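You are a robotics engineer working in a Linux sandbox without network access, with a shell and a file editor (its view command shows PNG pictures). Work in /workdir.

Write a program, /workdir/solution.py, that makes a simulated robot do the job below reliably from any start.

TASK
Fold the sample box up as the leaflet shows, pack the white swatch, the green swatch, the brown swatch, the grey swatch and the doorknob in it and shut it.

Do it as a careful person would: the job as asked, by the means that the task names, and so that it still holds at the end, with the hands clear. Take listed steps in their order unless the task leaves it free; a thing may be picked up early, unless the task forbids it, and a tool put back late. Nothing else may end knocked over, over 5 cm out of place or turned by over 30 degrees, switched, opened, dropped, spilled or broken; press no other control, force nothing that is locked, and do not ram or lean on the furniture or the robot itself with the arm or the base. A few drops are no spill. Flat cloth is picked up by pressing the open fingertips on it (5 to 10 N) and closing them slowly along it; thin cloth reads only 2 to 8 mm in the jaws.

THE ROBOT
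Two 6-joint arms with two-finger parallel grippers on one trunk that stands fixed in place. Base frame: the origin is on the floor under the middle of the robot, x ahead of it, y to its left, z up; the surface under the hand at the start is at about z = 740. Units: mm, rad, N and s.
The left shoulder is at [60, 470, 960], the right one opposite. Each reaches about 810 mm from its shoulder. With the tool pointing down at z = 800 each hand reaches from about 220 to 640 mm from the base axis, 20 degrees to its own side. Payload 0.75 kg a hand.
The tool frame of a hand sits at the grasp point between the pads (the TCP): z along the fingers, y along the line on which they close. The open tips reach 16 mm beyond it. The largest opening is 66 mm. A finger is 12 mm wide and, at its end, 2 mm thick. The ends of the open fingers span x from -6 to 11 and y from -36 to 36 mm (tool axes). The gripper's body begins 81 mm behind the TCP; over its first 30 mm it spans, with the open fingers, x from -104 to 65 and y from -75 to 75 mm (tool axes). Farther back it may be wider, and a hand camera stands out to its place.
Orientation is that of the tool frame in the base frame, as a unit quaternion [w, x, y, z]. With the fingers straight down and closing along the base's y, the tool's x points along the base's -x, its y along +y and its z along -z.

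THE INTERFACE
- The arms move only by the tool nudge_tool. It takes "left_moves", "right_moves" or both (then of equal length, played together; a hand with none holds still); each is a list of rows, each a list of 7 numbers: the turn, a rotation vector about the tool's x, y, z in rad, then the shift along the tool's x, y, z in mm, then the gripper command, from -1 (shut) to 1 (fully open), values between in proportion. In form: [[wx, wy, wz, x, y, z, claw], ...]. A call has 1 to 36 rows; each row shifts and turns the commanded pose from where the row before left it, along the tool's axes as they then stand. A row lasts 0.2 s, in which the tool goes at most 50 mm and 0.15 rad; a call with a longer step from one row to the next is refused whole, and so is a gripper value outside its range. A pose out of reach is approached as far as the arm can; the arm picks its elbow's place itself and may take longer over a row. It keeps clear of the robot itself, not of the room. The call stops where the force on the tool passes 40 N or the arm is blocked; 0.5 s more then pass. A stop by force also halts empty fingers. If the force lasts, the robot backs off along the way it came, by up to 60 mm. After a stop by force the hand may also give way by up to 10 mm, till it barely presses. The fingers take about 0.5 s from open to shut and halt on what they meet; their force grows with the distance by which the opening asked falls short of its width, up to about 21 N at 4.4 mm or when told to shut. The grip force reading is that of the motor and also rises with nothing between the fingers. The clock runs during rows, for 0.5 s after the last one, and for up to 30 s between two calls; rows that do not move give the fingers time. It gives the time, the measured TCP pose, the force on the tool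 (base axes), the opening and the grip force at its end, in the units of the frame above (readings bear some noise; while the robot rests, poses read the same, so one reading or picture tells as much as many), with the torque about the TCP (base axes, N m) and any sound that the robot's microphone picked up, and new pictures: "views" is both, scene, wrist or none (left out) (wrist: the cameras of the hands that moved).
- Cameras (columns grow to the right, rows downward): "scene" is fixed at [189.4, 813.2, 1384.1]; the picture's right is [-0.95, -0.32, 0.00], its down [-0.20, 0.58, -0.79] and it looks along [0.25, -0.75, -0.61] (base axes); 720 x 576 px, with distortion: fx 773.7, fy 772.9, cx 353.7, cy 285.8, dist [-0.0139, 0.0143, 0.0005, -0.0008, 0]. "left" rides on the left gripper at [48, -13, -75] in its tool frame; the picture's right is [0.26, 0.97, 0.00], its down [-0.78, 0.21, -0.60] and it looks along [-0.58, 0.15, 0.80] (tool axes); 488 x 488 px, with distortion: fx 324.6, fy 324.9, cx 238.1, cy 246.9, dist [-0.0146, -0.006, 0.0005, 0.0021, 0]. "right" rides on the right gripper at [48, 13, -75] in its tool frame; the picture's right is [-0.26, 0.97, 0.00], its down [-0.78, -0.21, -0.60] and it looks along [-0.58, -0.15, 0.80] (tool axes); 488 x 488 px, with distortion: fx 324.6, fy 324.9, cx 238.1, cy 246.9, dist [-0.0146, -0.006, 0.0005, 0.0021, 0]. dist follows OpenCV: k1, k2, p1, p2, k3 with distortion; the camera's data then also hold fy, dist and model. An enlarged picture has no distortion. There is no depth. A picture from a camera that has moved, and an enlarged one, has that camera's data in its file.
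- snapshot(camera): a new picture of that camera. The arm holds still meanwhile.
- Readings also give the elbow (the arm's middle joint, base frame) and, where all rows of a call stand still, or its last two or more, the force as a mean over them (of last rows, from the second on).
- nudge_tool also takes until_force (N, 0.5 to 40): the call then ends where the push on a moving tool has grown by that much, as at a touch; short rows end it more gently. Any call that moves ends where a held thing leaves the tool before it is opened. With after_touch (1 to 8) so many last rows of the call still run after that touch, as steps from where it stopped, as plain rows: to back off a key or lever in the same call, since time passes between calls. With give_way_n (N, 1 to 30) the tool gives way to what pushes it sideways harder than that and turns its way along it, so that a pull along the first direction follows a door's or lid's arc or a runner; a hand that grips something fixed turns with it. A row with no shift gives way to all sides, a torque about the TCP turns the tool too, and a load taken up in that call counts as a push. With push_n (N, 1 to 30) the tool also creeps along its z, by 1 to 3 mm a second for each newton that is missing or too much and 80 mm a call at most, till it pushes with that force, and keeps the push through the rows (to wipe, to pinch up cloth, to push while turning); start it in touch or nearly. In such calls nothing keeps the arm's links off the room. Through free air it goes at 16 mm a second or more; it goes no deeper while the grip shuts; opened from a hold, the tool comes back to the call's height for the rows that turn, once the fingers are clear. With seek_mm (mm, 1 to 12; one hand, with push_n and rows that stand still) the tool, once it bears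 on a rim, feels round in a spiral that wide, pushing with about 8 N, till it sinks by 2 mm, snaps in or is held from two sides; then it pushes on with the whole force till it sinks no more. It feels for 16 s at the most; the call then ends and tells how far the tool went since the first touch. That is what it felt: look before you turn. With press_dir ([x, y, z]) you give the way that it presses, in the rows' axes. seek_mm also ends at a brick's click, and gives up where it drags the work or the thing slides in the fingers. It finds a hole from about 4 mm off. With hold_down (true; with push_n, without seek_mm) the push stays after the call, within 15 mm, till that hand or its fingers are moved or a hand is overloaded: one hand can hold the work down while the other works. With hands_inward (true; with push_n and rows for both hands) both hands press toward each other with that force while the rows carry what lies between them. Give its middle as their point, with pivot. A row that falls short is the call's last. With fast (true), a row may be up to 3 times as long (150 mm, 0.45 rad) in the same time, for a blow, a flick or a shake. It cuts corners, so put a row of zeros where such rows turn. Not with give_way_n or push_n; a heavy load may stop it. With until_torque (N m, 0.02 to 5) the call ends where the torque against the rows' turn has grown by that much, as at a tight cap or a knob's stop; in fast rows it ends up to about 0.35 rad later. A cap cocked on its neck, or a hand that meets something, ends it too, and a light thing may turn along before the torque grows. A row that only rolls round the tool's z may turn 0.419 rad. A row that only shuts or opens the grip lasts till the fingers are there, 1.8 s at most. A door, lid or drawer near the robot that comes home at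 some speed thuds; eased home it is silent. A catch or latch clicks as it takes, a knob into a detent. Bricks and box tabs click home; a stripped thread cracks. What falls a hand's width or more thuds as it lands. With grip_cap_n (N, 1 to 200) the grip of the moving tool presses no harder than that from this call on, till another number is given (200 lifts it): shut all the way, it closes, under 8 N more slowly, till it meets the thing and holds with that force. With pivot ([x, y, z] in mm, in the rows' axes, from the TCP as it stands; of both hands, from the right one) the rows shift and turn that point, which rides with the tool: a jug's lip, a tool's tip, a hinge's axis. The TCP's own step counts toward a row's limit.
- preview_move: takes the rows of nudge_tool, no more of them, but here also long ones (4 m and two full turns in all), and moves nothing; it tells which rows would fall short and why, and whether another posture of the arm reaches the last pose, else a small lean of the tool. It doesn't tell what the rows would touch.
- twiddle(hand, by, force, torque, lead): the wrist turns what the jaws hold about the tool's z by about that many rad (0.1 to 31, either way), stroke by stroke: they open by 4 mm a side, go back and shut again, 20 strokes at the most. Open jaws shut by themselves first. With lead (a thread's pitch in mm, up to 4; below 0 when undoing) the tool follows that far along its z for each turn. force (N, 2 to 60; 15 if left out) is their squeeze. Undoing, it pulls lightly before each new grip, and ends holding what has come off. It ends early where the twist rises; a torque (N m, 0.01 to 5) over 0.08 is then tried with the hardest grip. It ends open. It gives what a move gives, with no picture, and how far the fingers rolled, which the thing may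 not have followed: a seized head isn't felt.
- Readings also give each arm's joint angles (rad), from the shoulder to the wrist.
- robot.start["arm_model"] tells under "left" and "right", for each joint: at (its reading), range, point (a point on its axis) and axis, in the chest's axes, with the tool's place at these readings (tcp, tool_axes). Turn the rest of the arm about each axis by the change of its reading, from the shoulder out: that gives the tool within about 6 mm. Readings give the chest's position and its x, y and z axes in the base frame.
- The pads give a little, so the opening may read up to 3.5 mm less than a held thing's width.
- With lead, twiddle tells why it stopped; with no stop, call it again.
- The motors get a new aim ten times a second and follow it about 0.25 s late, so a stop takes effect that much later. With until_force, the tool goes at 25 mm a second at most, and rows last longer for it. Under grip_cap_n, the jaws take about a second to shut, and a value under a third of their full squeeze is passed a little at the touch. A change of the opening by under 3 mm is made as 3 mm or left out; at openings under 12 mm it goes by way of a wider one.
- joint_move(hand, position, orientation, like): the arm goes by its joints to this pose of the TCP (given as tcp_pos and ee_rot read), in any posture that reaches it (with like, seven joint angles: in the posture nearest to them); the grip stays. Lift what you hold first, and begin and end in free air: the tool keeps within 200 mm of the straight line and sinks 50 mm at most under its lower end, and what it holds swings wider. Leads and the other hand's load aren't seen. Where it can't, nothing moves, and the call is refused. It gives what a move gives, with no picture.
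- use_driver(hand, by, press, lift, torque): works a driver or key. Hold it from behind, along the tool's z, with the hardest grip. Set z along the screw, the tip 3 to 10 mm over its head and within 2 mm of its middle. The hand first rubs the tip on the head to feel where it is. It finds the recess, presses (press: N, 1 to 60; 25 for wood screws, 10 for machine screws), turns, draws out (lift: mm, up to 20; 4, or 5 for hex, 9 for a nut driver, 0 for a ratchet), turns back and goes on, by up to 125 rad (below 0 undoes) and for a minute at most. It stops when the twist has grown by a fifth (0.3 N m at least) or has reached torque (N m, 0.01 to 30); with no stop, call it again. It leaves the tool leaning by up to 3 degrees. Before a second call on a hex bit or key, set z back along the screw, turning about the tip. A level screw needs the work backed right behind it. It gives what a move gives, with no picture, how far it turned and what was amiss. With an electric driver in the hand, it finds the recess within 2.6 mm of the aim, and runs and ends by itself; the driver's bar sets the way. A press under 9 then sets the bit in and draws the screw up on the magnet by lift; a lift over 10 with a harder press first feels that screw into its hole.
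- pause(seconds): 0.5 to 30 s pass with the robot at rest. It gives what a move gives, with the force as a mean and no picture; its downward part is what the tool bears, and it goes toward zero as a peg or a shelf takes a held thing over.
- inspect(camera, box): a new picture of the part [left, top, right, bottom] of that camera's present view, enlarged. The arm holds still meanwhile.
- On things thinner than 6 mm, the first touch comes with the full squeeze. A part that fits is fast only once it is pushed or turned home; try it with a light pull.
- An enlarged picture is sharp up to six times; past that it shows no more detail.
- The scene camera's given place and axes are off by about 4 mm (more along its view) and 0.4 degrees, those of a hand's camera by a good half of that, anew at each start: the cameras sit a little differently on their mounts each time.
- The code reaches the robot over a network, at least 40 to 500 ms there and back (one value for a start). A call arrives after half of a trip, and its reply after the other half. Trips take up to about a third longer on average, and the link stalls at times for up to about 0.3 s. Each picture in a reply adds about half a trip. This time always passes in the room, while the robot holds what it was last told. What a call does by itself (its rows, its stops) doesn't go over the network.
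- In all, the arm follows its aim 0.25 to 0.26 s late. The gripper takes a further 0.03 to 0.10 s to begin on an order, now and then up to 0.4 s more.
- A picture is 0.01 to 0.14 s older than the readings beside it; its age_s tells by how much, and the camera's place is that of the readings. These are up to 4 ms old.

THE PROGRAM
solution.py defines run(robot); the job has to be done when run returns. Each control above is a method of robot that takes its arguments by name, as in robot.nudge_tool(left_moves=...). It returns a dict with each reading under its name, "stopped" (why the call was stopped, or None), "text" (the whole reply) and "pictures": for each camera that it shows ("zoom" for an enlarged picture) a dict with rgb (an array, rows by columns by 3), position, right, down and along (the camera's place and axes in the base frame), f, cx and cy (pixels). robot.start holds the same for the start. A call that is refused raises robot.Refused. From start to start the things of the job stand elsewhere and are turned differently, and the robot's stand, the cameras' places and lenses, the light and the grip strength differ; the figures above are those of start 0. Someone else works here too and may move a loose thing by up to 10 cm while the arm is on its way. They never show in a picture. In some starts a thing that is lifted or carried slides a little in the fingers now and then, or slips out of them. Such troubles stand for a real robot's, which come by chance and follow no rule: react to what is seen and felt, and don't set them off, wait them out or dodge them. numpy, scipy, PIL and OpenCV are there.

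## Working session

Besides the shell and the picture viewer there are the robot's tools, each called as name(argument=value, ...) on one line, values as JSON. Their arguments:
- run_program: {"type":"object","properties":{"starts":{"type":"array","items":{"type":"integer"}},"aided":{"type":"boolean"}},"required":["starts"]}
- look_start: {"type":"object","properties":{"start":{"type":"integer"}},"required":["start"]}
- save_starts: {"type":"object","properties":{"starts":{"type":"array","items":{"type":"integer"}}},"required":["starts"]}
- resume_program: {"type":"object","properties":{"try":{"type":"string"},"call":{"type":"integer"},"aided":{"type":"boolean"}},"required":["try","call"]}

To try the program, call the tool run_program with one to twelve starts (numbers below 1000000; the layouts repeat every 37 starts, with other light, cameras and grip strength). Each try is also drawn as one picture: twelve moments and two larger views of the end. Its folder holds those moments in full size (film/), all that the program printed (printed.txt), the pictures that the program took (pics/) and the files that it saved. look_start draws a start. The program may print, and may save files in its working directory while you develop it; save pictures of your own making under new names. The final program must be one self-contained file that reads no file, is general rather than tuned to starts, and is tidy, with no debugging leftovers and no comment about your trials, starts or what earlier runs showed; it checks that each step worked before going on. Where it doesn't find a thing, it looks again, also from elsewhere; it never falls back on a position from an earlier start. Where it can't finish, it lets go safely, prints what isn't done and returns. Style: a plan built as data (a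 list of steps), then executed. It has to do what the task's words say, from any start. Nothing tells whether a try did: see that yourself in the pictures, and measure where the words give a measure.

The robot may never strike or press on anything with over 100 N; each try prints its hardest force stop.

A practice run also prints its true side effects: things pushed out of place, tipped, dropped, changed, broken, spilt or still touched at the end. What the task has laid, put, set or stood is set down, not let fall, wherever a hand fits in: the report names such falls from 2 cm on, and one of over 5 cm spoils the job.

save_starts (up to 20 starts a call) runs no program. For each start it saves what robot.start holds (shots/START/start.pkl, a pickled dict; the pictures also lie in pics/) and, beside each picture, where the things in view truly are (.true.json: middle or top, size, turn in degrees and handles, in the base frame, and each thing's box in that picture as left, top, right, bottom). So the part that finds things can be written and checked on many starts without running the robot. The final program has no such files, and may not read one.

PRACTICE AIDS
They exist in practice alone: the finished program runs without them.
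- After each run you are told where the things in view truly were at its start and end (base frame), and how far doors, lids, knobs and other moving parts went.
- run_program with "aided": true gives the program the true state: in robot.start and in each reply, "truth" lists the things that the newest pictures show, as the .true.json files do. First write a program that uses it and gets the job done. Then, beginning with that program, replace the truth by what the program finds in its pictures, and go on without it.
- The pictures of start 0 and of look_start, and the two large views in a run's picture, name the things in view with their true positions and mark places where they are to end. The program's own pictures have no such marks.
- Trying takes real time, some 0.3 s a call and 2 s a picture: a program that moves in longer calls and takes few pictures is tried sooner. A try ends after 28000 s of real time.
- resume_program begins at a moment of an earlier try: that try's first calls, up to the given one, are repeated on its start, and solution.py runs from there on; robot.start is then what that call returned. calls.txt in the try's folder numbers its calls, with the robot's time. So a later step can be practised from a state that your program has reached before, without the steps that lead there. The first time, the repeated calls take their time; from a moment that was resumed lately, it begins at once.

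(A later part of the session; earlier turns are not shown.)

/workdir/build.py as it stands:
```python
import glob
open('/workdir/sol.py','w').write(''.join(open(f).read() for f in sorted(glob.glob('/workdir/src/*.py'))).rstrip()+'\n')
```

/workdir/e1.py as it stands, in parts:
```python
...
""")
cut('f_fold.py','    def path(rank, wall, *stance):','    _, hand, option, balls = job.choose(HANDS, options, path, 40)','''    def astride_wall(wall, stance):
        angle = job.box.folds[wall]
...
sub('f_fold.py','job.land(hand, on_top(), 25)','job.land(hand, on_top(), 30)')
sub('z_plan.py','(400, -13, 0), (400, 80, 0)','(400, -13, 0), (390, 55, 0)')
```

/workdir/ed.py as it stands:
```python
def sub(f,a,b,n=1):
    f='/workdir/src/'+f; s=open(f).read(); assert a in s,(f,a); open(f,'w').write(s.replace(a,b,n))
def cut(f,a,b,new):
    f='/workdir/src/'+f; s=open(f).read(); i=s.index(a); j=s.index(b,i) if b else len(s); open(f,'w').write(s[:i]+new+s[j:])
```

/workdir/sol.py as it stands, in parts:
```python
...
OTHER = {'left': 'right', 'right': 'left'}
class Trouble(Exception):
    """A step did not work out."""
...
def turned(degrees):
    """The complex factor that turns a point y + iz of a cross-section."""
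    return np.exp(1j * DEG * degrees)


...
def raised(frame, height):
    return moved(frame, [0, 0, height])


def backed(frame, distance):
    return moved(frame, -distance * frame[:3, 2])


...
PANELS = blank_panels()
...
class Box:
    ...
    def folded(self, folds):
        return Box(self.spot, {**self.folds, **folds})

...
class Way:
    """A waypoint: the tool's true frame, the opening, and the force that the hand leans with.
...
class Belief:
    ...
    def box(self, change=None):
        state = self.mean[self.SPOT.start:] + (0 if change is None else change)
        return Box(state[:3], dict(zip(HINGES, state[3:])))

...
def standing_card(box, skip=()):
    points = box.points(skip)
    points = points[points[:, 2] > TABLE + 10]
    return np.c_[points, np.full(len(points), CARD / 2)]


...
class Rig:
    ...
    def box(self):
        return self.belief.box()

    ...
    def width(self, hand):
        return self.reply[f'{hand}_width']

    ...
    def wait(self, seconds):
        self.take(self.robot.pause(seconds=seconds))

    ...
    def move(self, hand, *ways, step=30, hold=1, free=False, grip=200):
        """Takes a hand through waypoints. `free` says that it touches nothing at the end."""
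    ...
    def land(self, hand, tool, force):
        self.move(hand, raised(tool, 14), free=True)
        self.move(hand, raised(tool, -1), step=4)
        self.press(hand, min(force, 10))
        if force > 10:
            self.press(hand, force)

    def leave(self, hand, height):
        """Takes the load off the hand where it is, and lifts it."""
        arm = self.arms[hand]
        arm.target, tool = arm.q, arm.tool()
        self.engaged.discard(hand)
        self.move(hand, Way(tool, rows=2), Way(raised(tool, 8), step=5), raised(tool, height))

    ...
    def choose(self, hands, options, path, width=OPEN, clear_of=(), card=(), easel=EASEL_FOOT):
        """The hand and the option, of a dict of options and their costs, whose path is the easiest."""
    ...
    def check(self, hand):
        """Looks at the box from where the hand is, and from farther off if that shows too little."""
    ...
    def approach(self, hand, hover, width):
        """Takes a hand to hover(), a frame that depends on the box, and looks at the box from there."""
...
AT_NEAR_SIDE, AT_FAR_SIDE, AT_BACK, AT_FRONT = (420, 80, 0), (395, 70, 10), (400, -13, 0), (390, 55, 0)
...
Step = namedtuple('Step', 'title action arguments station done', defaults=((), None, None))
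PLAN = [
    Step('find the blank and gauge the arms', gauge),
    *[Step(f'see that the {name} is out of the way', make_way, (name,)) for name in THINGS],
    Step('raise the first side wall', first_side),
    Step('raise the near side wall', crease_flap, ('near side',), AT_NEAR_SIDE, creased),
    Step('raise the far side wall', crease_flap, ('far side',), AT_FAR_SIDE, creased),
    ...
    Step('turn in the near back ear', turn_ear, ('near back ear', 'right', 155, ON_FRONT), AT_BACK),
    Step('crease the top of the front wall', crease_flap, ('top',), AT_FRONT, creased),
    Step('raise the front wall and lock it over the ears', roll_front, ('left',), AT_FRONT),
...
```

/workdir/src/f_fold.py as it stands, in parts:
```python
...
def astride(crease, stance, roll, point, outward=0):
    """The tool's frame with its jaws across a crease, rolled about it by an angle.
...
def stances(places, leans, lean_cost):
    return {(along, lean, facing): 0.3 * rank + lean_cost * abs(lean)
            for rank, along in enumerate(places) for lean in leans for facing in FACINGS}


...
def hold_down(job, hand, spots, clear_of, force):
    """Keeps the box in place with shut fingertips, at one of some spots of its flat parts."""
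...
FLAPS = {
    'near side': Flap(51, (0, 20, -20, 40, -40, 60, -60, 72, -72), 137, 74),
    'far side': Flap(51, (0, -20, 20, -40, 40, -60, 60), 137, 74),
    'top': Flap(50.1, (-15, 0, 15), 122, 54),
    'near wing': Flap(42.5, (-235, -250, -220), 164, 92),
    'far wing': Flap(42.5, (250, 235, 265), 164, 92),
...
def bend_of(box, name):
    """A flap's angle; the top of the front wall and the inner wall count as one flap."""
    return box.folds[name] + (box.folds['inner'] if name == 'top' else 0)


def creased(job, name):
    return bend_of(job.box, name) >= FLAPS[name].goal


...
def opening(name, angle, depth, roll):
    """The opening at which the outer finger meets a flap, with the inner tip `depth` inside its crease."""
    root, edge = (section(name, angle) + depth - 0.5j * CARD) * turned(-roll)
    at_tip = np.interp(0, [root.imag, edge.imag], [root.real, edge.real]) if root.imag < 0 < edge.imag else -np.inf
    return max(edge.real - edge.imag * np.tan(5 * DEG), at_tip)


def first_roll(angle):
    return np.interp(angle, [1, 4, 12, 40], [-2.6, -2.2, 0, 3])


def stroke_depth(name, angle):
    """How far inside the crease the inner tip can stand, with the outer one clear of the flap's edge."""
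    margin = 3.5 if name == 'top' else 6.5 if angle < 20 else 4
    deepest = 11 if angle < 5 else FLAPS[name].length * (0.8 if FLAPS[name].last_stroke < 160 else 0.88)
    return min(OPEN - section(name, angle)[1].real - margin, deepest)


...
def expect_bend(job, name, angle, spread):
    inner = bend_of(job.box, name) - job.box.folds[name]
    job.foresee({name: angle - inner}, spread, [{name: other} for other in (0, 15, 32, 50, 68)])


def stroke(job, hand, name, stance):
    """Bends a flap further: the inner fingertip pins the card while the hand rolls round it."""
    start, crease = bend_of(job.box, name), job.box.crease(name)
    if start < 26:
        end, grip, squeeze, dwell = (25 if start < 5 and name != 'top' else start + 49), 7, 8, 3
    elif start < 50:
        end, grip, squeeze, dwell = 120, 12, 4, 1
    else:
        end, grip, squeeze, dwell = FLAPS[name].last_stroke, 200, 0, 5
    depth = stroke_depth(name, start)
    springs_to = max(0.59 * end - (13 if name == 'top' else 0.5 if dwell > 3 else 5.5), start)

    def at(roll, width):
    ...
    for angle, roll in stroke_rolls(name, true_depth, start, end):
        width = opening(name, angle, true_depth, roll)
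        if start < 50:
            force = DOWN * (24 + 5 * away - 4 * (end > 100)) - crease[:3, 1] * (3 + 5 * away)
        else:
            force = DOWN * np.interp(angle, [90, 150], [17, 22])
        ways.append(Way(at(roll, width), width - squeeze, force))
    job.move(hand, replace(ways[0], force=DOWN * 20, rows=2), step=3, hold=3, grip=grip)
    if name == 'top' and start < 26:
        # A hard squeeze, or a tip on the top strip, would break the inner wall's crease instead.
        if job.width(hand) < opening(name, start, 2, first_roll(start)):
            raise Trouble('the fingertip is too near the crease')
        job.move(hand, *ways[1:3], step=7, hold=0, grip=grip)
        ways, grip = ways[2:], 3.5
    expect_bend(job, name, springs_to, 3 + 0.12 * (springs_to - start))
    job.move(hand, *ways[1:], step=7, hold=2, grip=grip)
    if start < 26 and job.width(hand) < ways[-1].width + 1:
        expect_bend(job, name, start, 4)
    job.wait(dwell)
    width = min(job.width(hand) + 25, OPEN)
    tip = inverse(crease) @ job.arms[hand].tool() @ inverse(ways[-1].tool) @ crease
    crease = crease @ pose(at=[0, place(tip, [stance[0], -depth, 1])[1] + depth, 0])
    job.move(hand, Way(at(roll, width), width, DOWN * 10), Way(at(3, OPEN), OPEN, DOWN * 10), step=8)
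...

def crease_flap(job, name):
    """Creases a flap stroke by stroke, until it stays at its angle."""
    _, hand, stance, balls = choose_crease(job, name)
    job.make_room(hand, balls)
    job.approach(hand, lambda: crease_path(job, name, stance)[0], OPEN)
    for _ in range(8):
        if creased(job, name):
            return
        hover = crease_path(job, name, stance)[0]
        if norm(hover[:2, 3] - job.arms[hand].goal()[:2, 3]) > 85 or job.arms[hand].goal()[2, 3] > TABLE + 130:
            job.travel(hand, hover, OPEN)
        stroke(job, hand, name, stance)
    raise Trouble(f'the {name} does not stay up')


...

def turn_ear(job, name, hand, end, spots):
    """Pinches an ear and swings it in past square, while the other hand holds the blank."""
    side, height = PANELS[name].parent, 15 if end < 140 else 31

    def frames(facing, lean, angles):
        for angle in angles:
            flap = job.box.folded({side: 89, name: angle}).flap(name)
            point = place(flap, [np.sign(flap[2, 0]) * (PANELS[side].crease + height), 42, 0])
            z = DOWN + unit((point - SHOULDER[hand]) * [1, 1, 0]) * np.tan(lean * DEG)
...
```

run_program(starts=[100,103,105,110], aided=true)

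```text
start 100: the program ran to its end; ended at 105 s after 47 calls; force stops 0; side effects: sample box roll is still touched; picture: runs/072_start100/film.png
truly, at the start (base frame, mm): sample box middle [470.0, 2.0, 741.0], turned 177.0 degrees; white swatch middle [401.0, 412.0, 749.0], turned 4.0 degrees; sample box inside top [470.0, 1.0, 743.0], turned 177.0 degrees; green swatch middle [537.0, 314.0, 749.0], turned 179.0 degrees; brown swatch middle [669.0, 314.0, 749.0], turned -28.0 degrees; grey swatch middle [565.0, -524.0, 749.0], turned 175.0 degrees; doorknob middle [631.0, -397.0, 751.0], turned 133.0 degrees; sample box right back ear middle [332.0, -107.0, 741.0], turned to 0.0 degrees (shut 90.0, open 0.0); sample box right front ear middle [345.0, 127.0, 741.0], turned to -0.0 degrees (shut 90.0, open 0.0); sample box right lid wing middle [335.0, -223.0, 741.0], turned to 0.0 degrees (shut 90.0, open 0.0); sample box right side middle [338.0, 10.0, 741.0], turned to 0.0 degrees (shut 90.0, open 0.0); sample box back wall middle [464.0, -115.0, 741.0], turned to -0.0 degrees (shut 90.0, open 0.0); sample box inner wall middle [480.0, 177.0, 741.0], turned to -0.0 degrees (shut 90.0, open 0.0); sample box wall top middle [479.0, 148.0, 741.0], turned to -0.0 degrees (shut 90.0, open 0.0); sample box front wall middle [477.0, 120.0, 741.0], turned to -0.0 degrees (shut 90.0, open 0.0); sample box lid middle [457.0, -226.0, 741.0], turned to 0.0 degrees (shut 90.0, open 0.0)
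truly, at the end (base frame, mm): sample box middle [473.0, -10.0, 742.0], turned 176.0 degrees; white swatch middle [401.0, 412.0, 749.0], turned 4.0 degrees; brown swatch middle [669.0, 314.0, 749.0], turned -28.0 degrees; grey swatch middle [565.0, -524.0, 749.0], turned 175.0 degrees; doorknob middle [631.0, -397.0, 751.0], turned 133.0 degrees; sample box inner wall middle [486.0, 163.0, 749.0], turned to 18.3 degrees (shut 90.0, open 0.0); sample box wall top middle [484.0, 136.0, 741.0], turned to 0.7 degrees (shut 90.0, open 0.0); sample box front wall middle [482.0, 107.0, 742.0], turned to -0.8 degrees (shut 90.0, open 0.0); sample box right front ear middle [350.0, 117.0, 742.0], turned to 0.0 degrees (shut 90.0, open 0.0); sample box left front ear middle [614.0, 98.0, 742.0], turned to 0.0 degrees (shut 90.0, open 0.0); sample box right side middle [342.0, 0.0, 742.0], turned to 0.0 degrees (shut 90.0, open 0.0); sample box left side middle [605.0, -20.0, 742.0], turned to 0.0 degrees (shut 90.0, open 0.0); sample box back wall middle [465.0, -127.0, 742.0], turned to 0.0 degrees (shut 90.0, open 0.0); sample box right lid wing middle [335.0, -233.0, 742.0], turned to 0.0 degrees (shut 90.0, open 0.0); sample box lid flap middle [449.0, -346.0, 742.0], turned to 0.0 degrees (shut 90.0, open 0.0); sample box right back ear middle [333.0, -117.0, 742.0], turned to 0.0 degrees (shut 90.0, open 0.0)
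truly, parts that move: sample box right back ear turns from 90 (shut) to 0 (open) degrees: 0 at the start, 0 to 0 on the way, 0 at the end; sample box right front ear turns from 90 (shut) to 0 (open) degrees: -0 at the start, -0 to -0 on the way, 0 at the end; sample box right lid wing turns from 90 (shut) to 0 (open) degrees: 0 at the start, 0 to 0 on the way, 0 at the end; sample box right side turns from 90 (shut) to 0 (open) degrees: 0 at the start, 0 to 0 on the way, 0 at the end; sample box back wall turns from 90 (shut) to 0 (open) degrees: -0 at the start, -0 to -0 on the way, 0 at the end; sample box inner wall turns from 90 (shut) to 0 (open) degrees: -0 at the start, -0 to 18.3 on the way, 18.3 at the end; sample box wall top turns from 90 (shut) to 0 (open) degrees: -0 at the start, -0 to 7.5 on the way, 0.7 at the end; sample box front wall turns from 90 (shut) to 0 (open) degrees: -0 at the start, -0.8 to -0 on the way, -0.8 at the end
RES 2.0+9.2 w51.0 grip 0.0
RES 0.7+18.3 w48.4 grip 0.1

start 103: the program ran to its end; ended at 106 s after 49 calls; force stops 0; side effects: sample box front is still touched; sample box inner is still touched; picture: runs/072_start103/film.png
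truly, at the start (base frame, mm): sample box middle [411.0, 111.0, 742.0], turned -166.0 degrees; white swatch middle [497.0, 421.0, 749.0], turned -105.0 degrees; sample box inside top [411.0, 110.0, 743.0], turned -166.0 degrees; green swatch middle [329.0, 390.0, 749.0], turned 69.0 degrees; brown swatch middle [656.0, 357.0, 749.0], turned 49.0 degrees; grey swatch middle [562.0, -332.0, 749.0], turned 155.0 degrees; doorknob middle [399.0, -375.0, 751.0], turned 89.0 degrees; sample box right lid wing middle [350.0, -144.0, 741.0], turned to 0.0 degrees (shut 90.0, open 0.0); sample box right back ear middle [312.0, -34.0, 742.0], turned to 0.0 degrees (shut 90.0, open 0.0); sample box lid middle [467.0, -111.0, 741.0], turned to 0.0 degrees (shut 90.0, open 0.0); sample box back wall middle [440.0, -2.0, 742.0], turned to -0.0 degrees (shut 90.0, open 0.0); sample box wall top middle [375.0, 253.0, 741.0], turned to 0.0 degrees (shut 90.0, open 0.0); sample box inner wall middle [368.0, 280.0, 741.0], turned to 0.0 degrees (shut 90.0, open 0.0); sample box front wall middle [382.0, 225.0, 741.0], turned to 0.0 degrees (shut 90.0, open 0.0); sample box right front ear middle [254.0, 193.0, 742.0], turned to 0.0 degrees (shut 90.0, open 0.0); sample box right side middle [283.0, 79.0, 742.0], turned to -0.0 degrees (shut 90.0, open 0.0)
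truly, at the end (base frame, mm): sample box middle [411.0, 113.0, 742.0], turned -166.0 degrees; white swatch middle [497.0, 421.0, 749.0], turned -105.0 degrees; green swatch middle [329.0, 390.0, 749.0], turned 69.0 degrees; brown swatch middle [656.0, 357.0, 749.0], turned 49.0 degrees; grey swatch middle [562.0, -332.0, 749.0], turned 155.0 degrees; sample box inner wall middle [370.0, 273.0, 763.0], turned to 36.7 degrees (shut 90.0, open 0.0); sample box wall top middle [375.0, 255.0, 742.0], turned to 14.3 degrees (shut 90.0, open 0.0); sample box front wall middle [382.0, 227.0, 741.0], turned to -0.1 degrees (shut 90.0, open 0.0); sample box right front ear middle [254.0, 194.0, 742.0], turned to 0.0 degrees (shut 90.0, open 0.0); sample box left front ear middle [510.0, 259.0, 742.0], turned to 0.0 degrees (shut 90.0, open 0.0); sample box right side middle [283.0, 80.0, 742.0], turned to 0.0 degrees (shut 90.0, open 0.0); sample box left side middle [539.0, 145.0, 742.0], turned to 0.0 degrees (shut 90.0, open 0.0); sample box right lid wing middle [350.0, -143.0, 742.0], turned to 0.0 degrees (shut 90.0, open 0.0); sample box lid middle [467.0, -109.0, 741.0], turned to 0.0 degrees (shut 90.0, open 0.0); sample box right back ear middle [312.0, -33.0, 742.0], turned to 0.0 degrees (shut 90.0, open 0.0); sample box back wall middle [440.0, -1.0, 742.0], turned to -0.0 degrees (shut 90.0, open 0.0)
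truly, parts that move: sample box right lid wing turns from 90 (shut) to 0 (open) degrees: 0 at the start, 0 to 0 on the way, 0 at the end; sample box right back ear turns from 90 (shut) to 0 (open) degrees: 0 at the start, 0 to 0 on the way, 0 at the end; sample box lid turns from 90 (shut) to 0 (open) degrees: 0 at the start, 0 to 0 on the way, 0 at the end; sample box back wall turns from 90 (shut) to 0 (open) degrees: -0 at the start, -0 to -0 on the way, -0 at the end; sample box wall top turns from 90 (shut) to 0 (open) degrees: 0 at the start, 0 to 14.3 on the way, 14.3 at the end; sample box inner wall turns from 90 (shut) to 0 (open) degrees: 0 at the start, 0 to 36.7 on the way, 36.7 at the end; sample box front wall turns from 90 (shut) to 0 (open) degrees: 0 at the start, -0.1 to 0 on the way, -0.1 at the end; sample box right front ear turns from 90 (shut) to 0 (open) degrees: 0 at the start, 0 to 0 on the way, 0 at the end
Trying to crease the top: the fingertip is too near the crease.
RES 14.3+36.7 w56.2 grip 1.5

start 105: the program ran to its end; ended at 105 s after 45 calls; force stops 0; side effects: sample box front is still touched; sample box inner is still touched; picture: runs/072_start105/film.png
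truly, at the start (base frame, mm): sample box middle [395.0, 64.0, 741.0], turned -177.0 degrees; white swatch middle [476.0, 490.0, 749.0], turned 22.0 degrees; sample box inside top [395.0, 63.0, 743.0], turned -177.0 degrees; green swatch middle [428.0, 370.0, 749.0], turned 55.0 degrees; brown swatch middle [636.0, 372.0, 749.0], turned -41.0 degrees; grey swatch middle [668.0, -317.0, 749.0], turned 16.0 degrees; doorknob middle [357.0, -382.0, 751.0], turned 17.0 degrees; sample box inner wall middle [385.0, 238.0, 741.0], turned to -0.0 degrees (shut 90.0, open 0.0); sample box back wall middle [402.0, -53.0, 741.0], turned to -0.0 degrees (shut 90.0, open 0.0); sample box right back ear middle [270.0, -60.0, 741.0], turned to 0.0 degrees (shut 90.0, open 0.0); sample box wall top middle [386.0, 210.0, 741.0], turned to -0.0 degrees (shut 90.0, open 0.0); sample box front wall middle [388.0, 181.0, 741.0], turned to -0.0 degrees (shut 90.0, open 0.0); sample box lid middle [408.0, -165.0, 741.0], turned to 0.0 degrees (shut 90.0, open 0.0); sample box right lid wing middle [287.0, -175.0, 741.0], turned to 0.0 degrees (shut 90.0, open 0.0); sample box right side middle [263.0, 56.0, 741.0], turned to 0.0 degrees (shut 90.0, open 0.0); sample box left front ear middle [520.0, 189.0, 741.0], turned to -0.0 degrees (shut 90.0, open 0.0)
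truly, at the end (base frame, mm): sample box middle [396.0, 64.0, 742.0], turned -177.0 degrees; white swatch middle [476.0, 490.0, 749.0], turned 22.0 degrees; sample box inside top [396.0, 62.0, 743.0], turned -177.0 degrees; green swatch middle [428.0, 370.0, 749.0], turned 55.0 degrees; brown swatch middle [636.0, 372.0, 749.0], turned -41.0 degrees; grey swatch middle [668.0, -317.0, 749.0], turned 16.0 degrees; doorknob middle [357.0, -382.0, 751.0], turned 17.0 degrees; sample box inner wall middle [386.0, 224.0, 768.0], turned to 13.9 degrees (shut 90.0, open 0.0); sample box wall top middle [387.0, 209.0, 744.0], turned to 46.2 degrees (shut 90.0, open 0.0); sample box front wall middle [389.0, 181.0, 741.0], turned to -0.1 degrees (shut 90.0, open 0.0); sample box right front ear middle [257.0, 174.0, 742.0], turned to 0.0 degrees (shut 90.0, open 0.0); sample box left front ear middle [520.0, 189.0, 742.0], turned to 0.0 degrees (shut 90.0, open 0.0); sample box right side middle [264.0, 56.0, 742.0], turned to 0.0 degrees (shut 90.0, open 0.0); sample box left side middle [527.0, 72.0, 742.0], turned to 0.0 degrees (shut 90.0, open 0.0); sample box back wall middle [402.0, -53.0, 742.0], turned to -0.0 degrees (shut 90.0, open 0.0); sample box right back ear middle [271.0, -60.0, 742.0], turned to 0.0 degrees (shut 90.0, open 0.0)
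truly, parts that move: sample box inner wall turns from 90 (shut) to 0 (open) degrees: -0 at the start, -1.3 to 14.4 on the way, 13.9 at the end; sample box back wall turns from 90 (shut) to 0 (open) degrees: -0 at the start, -0 to -0 on the way, -0 at the end; sample box right back ear turns from 90 (shut) to 0 (open) degrees: 0 at the start, 0 to 0 on the way, 0 at the end; sample box wall top turns from 90 (shut) to 0 (open) degrees: -0 at the start, -0 to 46.2 on the way, 46.2 at the end; sample box front wall turns from 90 (shut) to 0 (open) degrees: -0 at the start, -0.1 to -0 on the way, -0.1 at the end; sample box lid turns from 90 (shut) to 0 (open) degrees: 0 at the start, 0 to 0 on the way, 0 at the end; sample box right lid wing turns from 90 (shut) to 0 (open) degrees: 0 at the start, 0 to 0 on the way, 0 at the end; sample box right side turns from 90 (shut) to 0 (open) degrees: 0 at the start, 0 to 0 on the way, 0 at the end
RES 33.2+14.4 w57.8 grip 2.8
RES 46.2+13.9 w54.9 grip 2.8

start 110: the program ran to its end; ended at 103 s after 44 calls; force stops 0; side effects: sample box front is still touched; sample box inner is still touched; picture: runs/072_start110/film.png
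truly, at the start (base frame, mm): sample box middle [423.0, -11.0, 741.0], turned -179.0 degrees; white swatch middle [409.0, 431.0, 749.0], turned 152.0 degrees; sample box inside top [423.0, -12.0, 743.0], turned -179.0 degrees; green swatch middle [584.0, 244.0, 749.0], turned -168.0 degrees; brown swatch middle [571.0, 351.0, 749.0], turned -80.0 degrees; grey swatch middle [350.0, -461.0, 749.0], turned 91.0 degrees; doorknob middle [489.0, -433.0, 751.0], turned 86.0 degrees; sample box right back ear middle [293.0, -131.0, 741.0], turned to 0.0 degrees (shut 90.0, open 0.0); sample box inner wall middle [418.0, 164.0, 741.0], turned to -0.0 degrees (shut 90.0, open 0.0); sample box wall top middle [419.0, 135.0, 741.0], turned to -0.0 degrees (shut 90.0, open 0.0); sample box back wall middle [425.0, -128.0, 741.0], turned to -0.0 degrees (shut 90.0, open 0.0); sample box right lid wing middle [306.0, -246.0, 741.0], turned to 0.0 degrees (shut 90.0, open 0.0); sample box right side middle [290.0, -14.0, 741.0], turned to 0.0 degrees (shut 90.0, open 0.0); sample box front wall middle [420.0, 107.0, 741.0], turned to -0.0 degrees (shut 90.0, open 0.0); sample box left front ear middle [552.0, 110.0, 741.0], turned to -0.0 degrees (shut 90.0, open 0.0); sample box lid middle [428.0, -240.0, 741.0], turned to 0.0 degrees (shut 90.0, open 0.0)
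truly, at the end (base frame, mm): sample box middle [423.0, -9.0, 742.0], turned -179.0 degrees; sample box inside top [423.0, -11.0, 743.0], turned -179.0 degrees; green swatch middle [584.0, 244.0, 749.0], turned -168.0 degrees; brown swatch middle [571.0, 351.0, 749.0], turned -80.0 degrees; grey swatch middle [350.0, -461.0, 749.0], turned 91.0 degrees; doorknob middle [489.0, -433.0, 751.0], turned 86.0 degrees; sample box inner wall middle [420.0, 150.0, 767.0], turned to 45.2 degrees (shut 90.0, open 0.0); sample box wall top middle [420.0, 137.0, 743.0], turned to 21.3 degrees (shut 90.0, open 0.0); sample box front wall middle [421.0, 108.0, 741.0], turned to -0.1 degrees (shut 90.0, open 0.0); sample box right front ear middle [289.0, 106.0, 742.0], turned to 0.0 degrees (shut 90.0, open 0.0); sample box left front ear middle [553.0, 112.0, 742.0], turned to 0.0 degrees (shut 90.0, open 0.0); sample box right side middle [291.0, -12.0, 742.0], turned to 0.0 degrees (shut 90.0, open 0.0); sample box left side middle [555.0, -6.0, 742.0], turned to 0.0 degrees (shut 90.0, open 0.0); sample box back wall middle [426.0, -126.0, 742.0], turned to -0.0 degrees (shut 90.0, open 0.0); sample box right lid wing middle [307.0, -244.0, 742.0], turned to 0.0 degrees (shut 90.0, open 0.0); sample box lid flap middle [431.0, -346.0, 741.0], turned to 0.0 degrees (shut 90.0, open 0.0)
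truly, parts that move: sample box right back ear turns from 90 (shut) to 0 (open) degrees: 0 at the start, 0 to 0 on the way, 0 at the end; sample box inner wall turns from 90 (shut) to 0 (open) degrees: -0 at the start, -0.1 to 45.2 on the way, 45.2 at the end; sample box wall top turns from 90 (shut) to 0 (open) degrees: -0 at the start, -0 to 23.6 on the way, 21.3 at the end; sample box back wall turns from 90 (shut) to 0 (open) degrees: -0 at the start, -0 to -0 on the way, -0 at the end; sample box right lid wing turns from 90 (shut) to 0 (open) degrees: 0 at the start, 0 to 0 on the way, 0 at the end; sample box right side turns from 90 (shut) to 0 (open) degrees: 0 at the start, 0 to 0 on the way, 0 at the end; sample box front wall turns from 90 (shut) to 0 (open) degrees: -0 at the start, -0.1 to -0 on the way, -0.1 at the end; sample box left front ear turns from 90 (shut) to 0 (open) degrees: -0 at the start, -0 to -0 on the way, 0 at the end
RES 23.6+25.4 w57.4 grip 2.3
RES 21.3+45.2 w50.4 grip 3.1
```

```bash
cd /workdir && for r in 072_start100 072_start103 072_start110 072_start105 071_start110; do echo $r; sed -n '/crease the top/,$p' runs/$r/log.txt | grep -v "land:\|^   travel\|choice" | sed 's/<carry_out:[0-9]*//' | cut -c1-130 | head -19; done
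```

```text
072_start100
== 1 crease the top t49 c20 box(470,2,-3,t0) 
    see#18 l ok n46 w0 [-6.   3.  -0.3] 
   stroke:1384 l c23 tip[-11. 171.  14.] e[-1.  1. -1.] w66.0 f[-0.  1.  3.]  
   stroke:1396 l c28 tip[ -9. 168.   3.] e[-0.  1. -0.] w61.1 f[-2.  2. 18.] box(472,3,-4,t0)  
   stroke:1401 l c29 tip[ -9. 167.   8.] e[-0.  1. -1.] w60.6 f[-7.  9. 22.] box(472,3,-4,t0) T=6 I=6 
   ! stop: stopped in row 14 (left hand): the held thing left the tool; the commanded pose is now the measured one
   stroke:1404 l c32 tip[ -8. 161.  20.] e[ 1.  3. -3.] w51.2 f[-4.  8. 18.] box(472,3,-4,t0) T=2 I=9 
   wait 3 c33 w51.0 66.0 
!!! RES 2.0+9.2 w51.0 grip 0.0  c33
   stroke:1411 l c34 tip[ -8. 174.   7.] e[0. 3. 0.] w66.0 f[ 7. -8. -1.] box(473,0,-3,t0) T=2 I=9 
   leave:1002<stroke:1412 l c35 tip[ -6. 174.  39.] e[ 3. -0.  5.] w66.0 f[-1.  0. -6.]  
    see#19 l ok n45 w0 [-6.7  2.6 -0.5] T 9/2~1 I -0/9~0
   stroke:1384 l c37 tip[ -7. 169.  29.] e[ 3. -1.  5.] w66.0 f[ 0. -1.  2.]  
   stroke:1396 l c42 tip[ -2. 168.   4.] e[-0.  0. -0.] w61.4 f[-11.   8.  18.]  
   stroke:1401 l c43 tip[ -2. 166.   9.] e[-0. -0. -0.] w60.3 f[-10.   9.  22.] box(473,0,-3,t0) T=8 I=16 
   ! stop: stopped in row 14 (left hand): the held thing left the tool; the commanded pose is now the measured one
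   stroke:1404 l c46 tip[  2. 157.  20.] e[ 5. -0. -4.] w48.4 f[ 7. -5. 16.] box(473,-10,-4,t0) I=18 
   wait 3 c47 w48.4 66.0 
!!! RES 0.7+18.3 w48.4 grip 0.1  c47
072_start103
== 1 crease the top t47 c21 box(411,111,14,t0) 
    see#18 l ok n41 w0 [-2.  -1.5 -0. ] 
   stroke:1384 l c24 tip[-17. 170.  12.] e[-2.  0. -1.] w65.9 f[ 0. -2.  3.]  
   stroke:1396 l c29 tip[-16. 171.   3.] e[-0.  2. -0.] w58.5 f[-2.  1. 15.] box(411,113,14,t0)  
!!! Trying to crease the top: the fingertip is too near the crease. stroke:1400 c29
   let_go:1191 l c30 tip[-14. 171.   5.] e[ 2. -0.  2.] w65.5 f[ 2. -2. -5.] box(411,112,14,t0)  
   let_go:1192 l c31 tip[-18. 176.  64.] e[-1.  2.  2.] w65.5 f[-0.  0. -5.]  
   let_go:1194 l c32 tip[-17. 174. 124.] e[-1.  0.  2.] w65.5 f[ 0.  1. -6.]  
    see#19 s ok n114 w0 [-2.8 -2.1 -0.2] 
    see#20 l ok n111 w0 [-2.3 -2.3 -0.2] 
    see#21 r ok n70 w0 [-1.8 -2.1 -0.1] 
    see#22 l ok n38 w0 [-1.9 -1.8 -0. ] 
   stroke:1384 l c41 tip[-16. 171.  11.] e[-1.  1. -2.] w65.5 f[ 1. -2.  3.]  
   stroke:1396 l c46 tip[-15. 170.   3.] e[-0.  1. -0.] w60.5 f[-3.  2. 18.] box(411,113,14,t0)  
   stroke:1401 l c47 tip[-15. 169.   8.] e[-0.  1. -1.] w60.1 f[-8.  8. 25.] box(411,113,14,t0) T=6 I=6 
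   stroke:1404 l c48 tip[-15. 160.  23.] e[ 0. -1. -0.] w56.2 f[-10.  12.  30.] box(411,113,14,t0) T=14 I=37 
   wait 3 c49 w56.2 65.9 
!!! RES 14.3+36.7 w56.2 grip 1.5  c49
== end t106 c49 real 101 box(411,113,14,t0) T=14 I=37 white(497,421,749 y-105.0 t0) green(329,390,749 y69.0 t0) brown(656,357,749 
072_start110
== 1 crease the top t49 c20 box(423,-11,1,t0) 
    see#18 l ok n47 w0 [-0.9 -1.4  0.7] 
   stroke:1384 l c24 tip[-12. 170.  15.] e[-1. -1. -0.] w65.9 f[ 1. -2.  3.]  
   stroke:1396 l c29 tip[-10. 171.   4.] e[-0.  2. -0.] w61.4 f[-4.  5. 17.] box(423,-9,1,t0)  
   stroke:1401 l c30 tip[-10. 170.   9.] e[ 0.  2. -1.] w60.6 f[-4. 11. 22.] box(423,-9,1,t0) T=6 I=5 
   stroke:1404 l c31 tip[ -9. 160.  23.] e[ 1.  1. -1.] w57.4 f[-8. 14. 26.] box(423,-9,1,t0) T=24 I=25 
   wait 3 c32 w57.4 65.9 
!!! RES 23.6+25.4 w57.4 grip 2.3  c32
   stroke:1411 l c33 tip[-10. 173.   7.] e[-0.  2. -1.] w65.5 f[ 3. -4.  4.] box(423,-9,1,t0) T=8 I=9 
   leave:1002<stroke:1412 l c34 tip[-10. 173.  34.] e[ 1.  0. -0.] w65.9 f[-1. -0. -5.]  
    see#19 l ok n45 w0 [ 0.2 -2.1  0.6] T 16/8~1 I -0/9~0
   stroke:1384 l c36 tip[-10. 170.  32.] e[0. 1. 0.] w65.9 f[ 5. -6. -5.]  
   stroke:1396 l c41 tip[ -9. 167.   5.] e[-0.  1. -0.] w61.8 f[-4.  5. 17.]  
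   stroke:1401 l c42 tip[ -9. 165.  10.] e[-0.  0. -1.] w60.8 f[-7. 11. 22.] box(423,-9,1,t0) T=14 I=16 
   stroke:1404 l c43 tip[ -8. 158.  22.] e[ 1.  3. -2.] w50.4 f[-1.  3. 21.] box(423,-9,1,t0) T=21 I=45 
   wait 3 c44 w50.4 65.9 
!!! RES 21.3+45.2 w50.4 grip 3.1  c44
== end t103 c44 real 108 box(423,-9,1,t0) T=21 I=45 white(409,431,749 y152.0 t0) green(584,244,749 y-168.0 t0) brown(571,351,749 y
072_start105
== 1 crease the top t52 c21 box(395,64,3,t0) 
    see#18 l ok n34 w0 [-2.   1.4  1.1] 
   stroke:1384 l c25 tip[-17. 171.  10.] e[-2.  1. -3.] w65.9 f[1. 0. 2.]  
   stroke:1396 l c30 tip[-16. 169.   3.] e[-0. -0. -0.] w61.0 f[ 2.  1. 12.] box(395,65,3,t0)  
   stroke:1401 l c31 tip[-15. 168.   8.] e[ 0. -0. -0.] w60.6 f[-7.  9. 22.] box(395,65,3,t0) T=6 I=6 
   stroke:1404 l c32 tip[-15. 160.  23.] e[ 0. -1. -0.] w57.8 f[-4.  7. 25.] box(395,65,3,t0) T=33 I=14 
   wait 3 c33 w57.8 65.9 
!!! RES 33.2+14.4 w57.8 grip 2.8  c33
   stroke:1411 l c34 tip[-16. 171.   6.] e[-0.  1.  0.] w65.7 f[ 4. -4.  2.] box(395,64,3,t0) T=14 
   leave:1002<stroke:1412 l c35 tip[-14. 170.  34.] e[ 1. -0.  1.] w65.9 f[-1. -1. -6.]  
    see#19 l ok n33 w1 [-1.8  1.2  1.1] 
   stroke:1384 l c37 tip[-14. 170.  26.] e[ 1.  1. -1.] w65.9 f[ 1. -2.  3.]  
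   stroke:1396 l c42 tip[-17. 168.   4.] e[-0.  0.  0.] w60.4 f[-4.  4. 12.] box(395,64,3,t0) T=14 
   stroke:1401 l c43 tip[-17. 167.  10.] e[ 0.  0. -0.] w59.9 f[-7. 10. 22.] box(395,64,3,t0) T=21 I=4 
   stroke:1404 l c44 tip[-16. 159.  23.] e[ 1.  1. -0.] w54.9 f[-11.  13.  27.] box(395,64,3,t0) T=46 I=14 
   wait 3 c45 w54.9 65.9 box(396,64,3,t0) T=46 I=14
!!! RES 46.2+13.9 w54.9 grip 2.8  c45
== end t105 c45 real 110 box(396,64,3,t0) T=46 I=14 white(476,490,749 y22.0 t0) green(428,370,749 y55.0 t0) brown(636,372,749 y-41
071_start110
== 1 crease the top t49 c20 box(423,-11,1,t0) 
    see#18 l ok n47 w0 [-0.  -2.1  0.6] 
   stroke:1378 l c24 tip[-10. 172.  14.] e[ 0.  1. -1.] w65.9 f[ 2. -1.  3.]  
   stroke:1392 l c29 tip[ -9. 170.   4.] e[0. 2. 0.] w64.4 f[-5.  6. 17.] box(423,-10,1,t0)  
   stroke:1393 l c30 tip[ -9. 159.  24.] e[ 0. -0. -0.] w58.5 f[-9. 16. 28.] box(423,-10,1,t0) T=33 I=16 
   wait 3 c31 w58.5 65.9 
!!! RES 32.8+16.2 32.9+16.2 w58.5 grip 6.3  c31
== end t78 c31 real 74 box(423,-10,1,t0) T=33 I=16 white(409,431,749 y152.0 t0) green(584,244,749 y-168.0 t0) brown(571,351,749 y-
```

```bash
cd /workdir; python3 - <<'EOF'
from ed import *
cut('f_fold.py',"""    if name == 'top' and start < 26:
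        # A hard""","""    expect_bend(job, name, springs_to""","""    if name == 'top' and start < 26 and job.width(hand) < opening(name, start, 1, first_roll(start)):
        raise Trouble('the fingertip is too near the crease')
""")
sub('f_fold.py',"""(25 if start < 5 and name != 'top' else start + 49), 7, 8, 3""","""(41 if name == 'top' else 25 if start < 5 else start + 49), 7, 8, 3""")
sub('f_fold.py',"""    margin = 3.5 if name == 'top' else""","""    margin = 4 if name == 'top' else""")
sub('f_fold.py','''def creased(job, name):
    return bend_of(job.box, name) >= FLAPS[name].goal
''','''def creased(job, name, goal=None):
    return bend_of(job.box, name) >= (goal or FLAPS[name].goal)
''')
sub('f_fold.py',"""def crease_flap(job, name):""","""def crease_flap(job, name, goal=None):""")
sub('f_fold.py',"""        if creased(job, name):
            return""","""        if creased(job, name, goal):
            return""")
sub('f_fold.py','''def turn_ear(job''','''def prise_top(job, hand):
    """Lifts the inner wall by its face, while the other hand pins the front wall to the table."""
    def way(stance, tip, force=0j):
        crease = job.box.crease('top')
        return Way(astride(crease, stance, -50, tip, 25), 50, crease[:3, :3] @ [0, force.real, force.imag])

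    def path(*stance):
        arc = [way(stance, turned(angle) * (28 - 2j), turned(angle) * 1j * force)
               for angle, force in ((15, 0), (30, 4), (45, 8), (60, 9), (72, 9), (84, 9))]
        return [way(stance, 72 + 50j), way(stance, 72), way(stance, 45, -3j), way(stance, 30, -2), *arc]

    _, _, stance, balls = job.choose([hand], stances((-25, 25), (0,), 0), path)
    upright = standing_card(job.box.folded({'top': 92}), set(PANELS) - {'inner'})
    hold_down(job, OTHER[hand], [(u, 122) for u in (0, 15, -15, 30, -30)], np.vstack([balls, upright]), 28)
    job.approach(hand, lambda: path(*stance)[0].tool, 50)
    _, landing, *ways = path(*stance)
    job.land(hand, landing.tool, 4)
    expect_bend(job, 'top', 37, 8)
    job.move(hand, *ways, step=5)
    job.wait(4)
    away = backed(ways[3].tool, 65)
    job.move(hand, *ways[-2:3:-1], Way(ways[3].tool), Way(away, step=20), Way(raised(away, 40), step=20), step=8)
    job.leave(OTHER[hand], 80)
    job.check(hand)
    if not creased(job, 'top', 26):
        raise Trouble('the inner wall has not come up')


def crease_top(job, hand):
    """Creases the front wall's top. A squeeze on the edge may break the inner wall's crease instead,
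    so that only opens a gap, and the crease is broken from below."""
    if not creased(job, 'top', 26):
        crease_flap(job, 'top', 6)
        prise_top(job, hand)
    crease_flap(job, 'top')


def turn_ear(job''')
sub('z_plan.py',"""crease_flap, ('top',), AT_FRONT, creased),""","""crease_top, ('left',), AT_BACK),""")
EOF
python3 build.py; echo prise_top > fine.txt; cat > t22.py <<'EOF'
import harness,sol
from sol import *
def go(robot):
    sol.PLAN[1:]=[Step('crease the top',crease_top,('left',))]
    harness.go(robot,9,1)
EOF
```

```text
(no output)
```

run_program(starts=[100,110], aided=true)

```text
start 100: the program ran to its end; ended at 108 s after 44 calls; force stops 0; side effects: none; picture: runs/073_start100/film.png
truly, at the start (base frame, mm): sample box middle [470.0, 2.0, 741.0], turned 177.0 degrees; white swatch middle [401.0, 412.0, 749.0], turned 4.0 degrees; sample box inside top [470.0, 1.0, 743.0], turned 177.0 degrees; green swatch middle [537.0, 314.0, 749.0], turned 179.0 degrees; brown swatch middle [669.0, 314.0, 749.0], turned -28.0 degrees; grey swatch middle [565.0, -524.0, 749.0], turned 175.0 degrees; doorknob middle [631.0, -397.0, 751.0], turned 133.0 degrees; sample box right back ear middle [332.0, -107.0, 741.0], turned to 0.0 degrees (shut 90.0, open 0.0); sample box right front ear middle [345.0, 127.0, 741.0], turned to -0.0 degrees (shut 90.0, open 0.0); sample box right lid wing middle [335.0, -223.0, 741.0], turned to 0.0 degrees (shut 90.0, open 0.0); sample box right side middle [338.0, 10.0, 741.0], turned to 0.0 degrees (shut 90.0, open 0.0); sample box back wall middle [464.0, -115.0, 741.0], turned to -0.0 degrees (shut 90.0, open 0.0); sample box inner wall middle [480.0, 177.0, 741.0], turned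 to -0.0 degrees (shut 90.0, open 0.0); sample box wall top middle [479.0, 148.0, 741.0], turned to -0.0 degrees (shut 90.0, open 0.0); sample box front wall middle [477.0, 120.0, 741.0], turned to -0.0 degrees (shut 90.0, open 0.0); sample box lid middle [457.0, -226.0, 741.0], turned to 0.0 degrees (shut 90.0, open 0.0)
truly, at the end (base frame, mm): sample box middle [471.0, 4.0, 742.0], turned 177.0 degrees; white swatch middle [401.0, 412.0, 749.0], turned 4.0 degrees; sample box inside top [471.0, 2.0, 743.0], turned 177.0 degrees; green swatch middle [537.0, 314.0, 749.0], turned 179.0 degrees; brown swatch middle [669.0, 314.0, 749.0], turned -28.0 degrees; grey swatch middle [565.0, -524.0, 749.0], turned 175.0 degrees; doorknob middle [631.0, -397.0, 751.0], turned 133.0 degrees; sample box inner wall middle [481.0, 178.0, 746.0], turned to -1.3 degrees (shut 90.0, open 0.0); sample box wall top middle [479.0, 150.0, 742.0], turned to 9.0 degrees (shut 90.0, open 0.0); sample box front wall middle [478.0, 121.0, 742.0], turned to -0.0 degrees (shut 90.0, open 0.0); sample box right front ear middle [346.0, 129.0, 742.0], turned to 0.0 degrees (shut 90.0, open 0.0); sample box left front ear middle [610.0, 114.0, 742.0], turned to 0.0 degrees (shut 90.0, open 0.0); sample box right side middle [339.0, 12.0, 742.0], turned to 0.0 degrees (shut 90.0, open 0.0); sample box left side middle [603.0, -3.0, 742.0], turned to 0.0 degrees (shut 90.0, open 0.0); sample box back wall middle [464.0, -113.0, 741.0], turned to 0.0 degrees (shut 90.0, open 0.0); sample box lid middle [458.0, -225.0, 741.0], turned to 0.0 degrees (shut 90.0, open 0.0)
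truly, parts that move: sample box right back ear turns from 90 (shut) to 0 (open) degrees: 0 at the start, 0 to 0 on the way, 0 at the end; sample box right front ear turns from 90 (shut) to 0 (open) degrees: -0 at the start, -0 to -0 on the way, 0 at the end; sample box right lid wing turns from 90 (shut) to 0 (open) degrees: 0 at the start, 0 to 0 on the way, 0 at the end; sample box right side turns from 90 (shut) to 0 (open) degrees: 0 at the start, 0 to 0 on the way, 0 at the end; sample box back wall turns from 90 (shut) to 0 (open) degrees: -0 at the start, -0 to -0 on the way, 0 at the end; sample box inner wall turns from 90 (shut) to 0 (open) degrees: -0 at the start, -1.3 to 15 on the way, -1.3 at the end; sample box wall top turns from 90 (shut) to 0 (open) degrees: -0 at the start, -0 to 25.6 on the way, 9 at the end; sample box front wall turns from 90 (shut) to 0 (open) degrees: -0 at the start, -0.1 to -0 on the way, -0 at the end
Trying to crease the top: there is no way to reach the place.
Trying to crease the top: there is no way to reach the place.

start 110: the program ran to its end; ended at 223 s after 95 calls; force stops 0; side effects: none; picture: runs/073_start110/film.png
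truly, at the start (base frame, mm): sample box middle [423.0, -11.0, 741.0], turned -179.0 degrees; white swatch middle [409.0, 431.0, 749.0], turned 152.0 degrees; sample box inside top [423.0, -12.0, 743.0], turned -179.0 degrees; green swatch middle [584.0, 244.0, 749.0], turned -168.0 degrees; brown swatch middle [571.0, 351.0, 749.0], turned -80.0 degrees; grey swatch middle [350.0, -461.0, 749.0], turned 91.0 degrees; doorknob middle [489.0, -433.0, 751.0], turned 86.0 degrees; sample box right back ear middle [293.0, -131.0, 741.0], turned to 0.0 degrees (shut 90.0, open 0.0); sample box inner wall middle [418.0, 164.0, 741.0], turned to -0.0 degrees (shut 90.0, open 0.0); sample box wall top middle [419.0, 135.0, 741.0], turned to -0.0 degrees (shut 90.0, open 0.0); sample box back wall middle [425.0, -128.0, 741.0], turned to -0.0 degrees (shut 90.0, open 0.0); sample box right lid wing middle [306.0, -246.0, 741.0], turned to 0.0 degrees (shut 90.0, open 0.0); sample box right side middle [290.0, -14.0, 741.0], turned to 0.0 degrees (shut 90.0, open 0.0); sample box front wall middle [420.0, 107.0, 741.0], turned to -0.0 degrees (shut 90.0, open 0.0); sample box left front ear middle [552.0, 110.0, 741.0], turned to -0.0 degrees (shut 90.0, open 0.0); sample box lid middle [428.0, -240.0, 741.0], turned to 0.0 degrees (shut 90.0, open 0.0)
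truly, at the end (base frame, mm): sample box middle [428.0, -17.0, 742.0], turned -178.0 degrees; white swatch middle [409.0, 431.0, 749.0], turned 152.0 degrees; sample box inside top [428.0, -19.0, 743.0], turned -178.0 degrees; green swatch middle [584.0, 244.0, 749.0], turned -168.0 degrees; brown swatch middle [571.0, 351.0, 749.0], turned -80.0 degrees; grey swatch middle [350.0, -461.0, 749.0], turned 91.0 degrees; doorknob middle [489.0, -433.0, 751.0], turned 86.0 degrees; sample box right lid wing middle [314.0, -254.0, 742.0], turned to 0.0 degrees (shut 90.0, open 0.0); sample box lid flap middle [439.0, -354.0, 742.0], turned to 0.0 degrees (shut 90.0, open 0.0); sample box lid middle [436.0, -247.0, 741.0], turned to 0.0 degrees (shut 90.0, open 0.0); sample box right back ear middle [300.0, -138.0, 742.0], turned to -0.0 degrees (shut 90.0, open 0.0); sample box inner wall middle [423.0, 141.0, 769.0], turned to 4.1 degrees (shut 90.0, open 0.0); sample box wall top middle [423.0, 127.0, 744.0], turned to 57.1 degrees (shut 90.0, open 0.0); sample box back wall middle [432.0, -135.0, 742.0], turned to -0.0 degrees (shut 90.0, open 0.0); sample box right front ear middle [292.0, 96.0, 742.0], turned to 0.1 degrees (shut 90.0, open 0.0); sample box left lid wing middle [558.0, -246.0, 742.0], turned to 0.0 degrees (shut 90.0, open 0.0)
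truly, parts that move: sample box right back ear turns from 90 (shut) to 0 (open) degrees: 0 at the start, 0 to 0 on the way, -0 at the end; sample box inner wall turns from 90 (shut) to 0 (open) degrees: -0 at the start, -0 to 15.6 on the way, 4.1 at the end; sample box wall top turns from 90 (shut) to 0 (open) degrees: -0 at the start, -0 to 107.6 on the way, 57.1 at the end; sample box back wall turns from 90 (shut) to 0 (open) degrees: -0 at the start, -0 to -0 on the way, -0 at the end; sample box right lid wing turns from 90 (shut) to 0 (open) degrees: 0 at the start, 0 to 0 on the way, 0 at the end; sample box right side turns from 90 (shut) to 0 (open) degrees: 0 at the start, 0 to 0 on the way, 0 at the end; sample box front wall turns from 90 (shut) to 0 (open) degrees: -0 at the start, -0.1 to -0 on the way, -0 at the end; sample box left front ear turns from 90 (shut) to 0 (open) degrees: -0 at the start, -0 to 0.1 on the way, 0.1 at the end
The box is folded, packed and shut.
```

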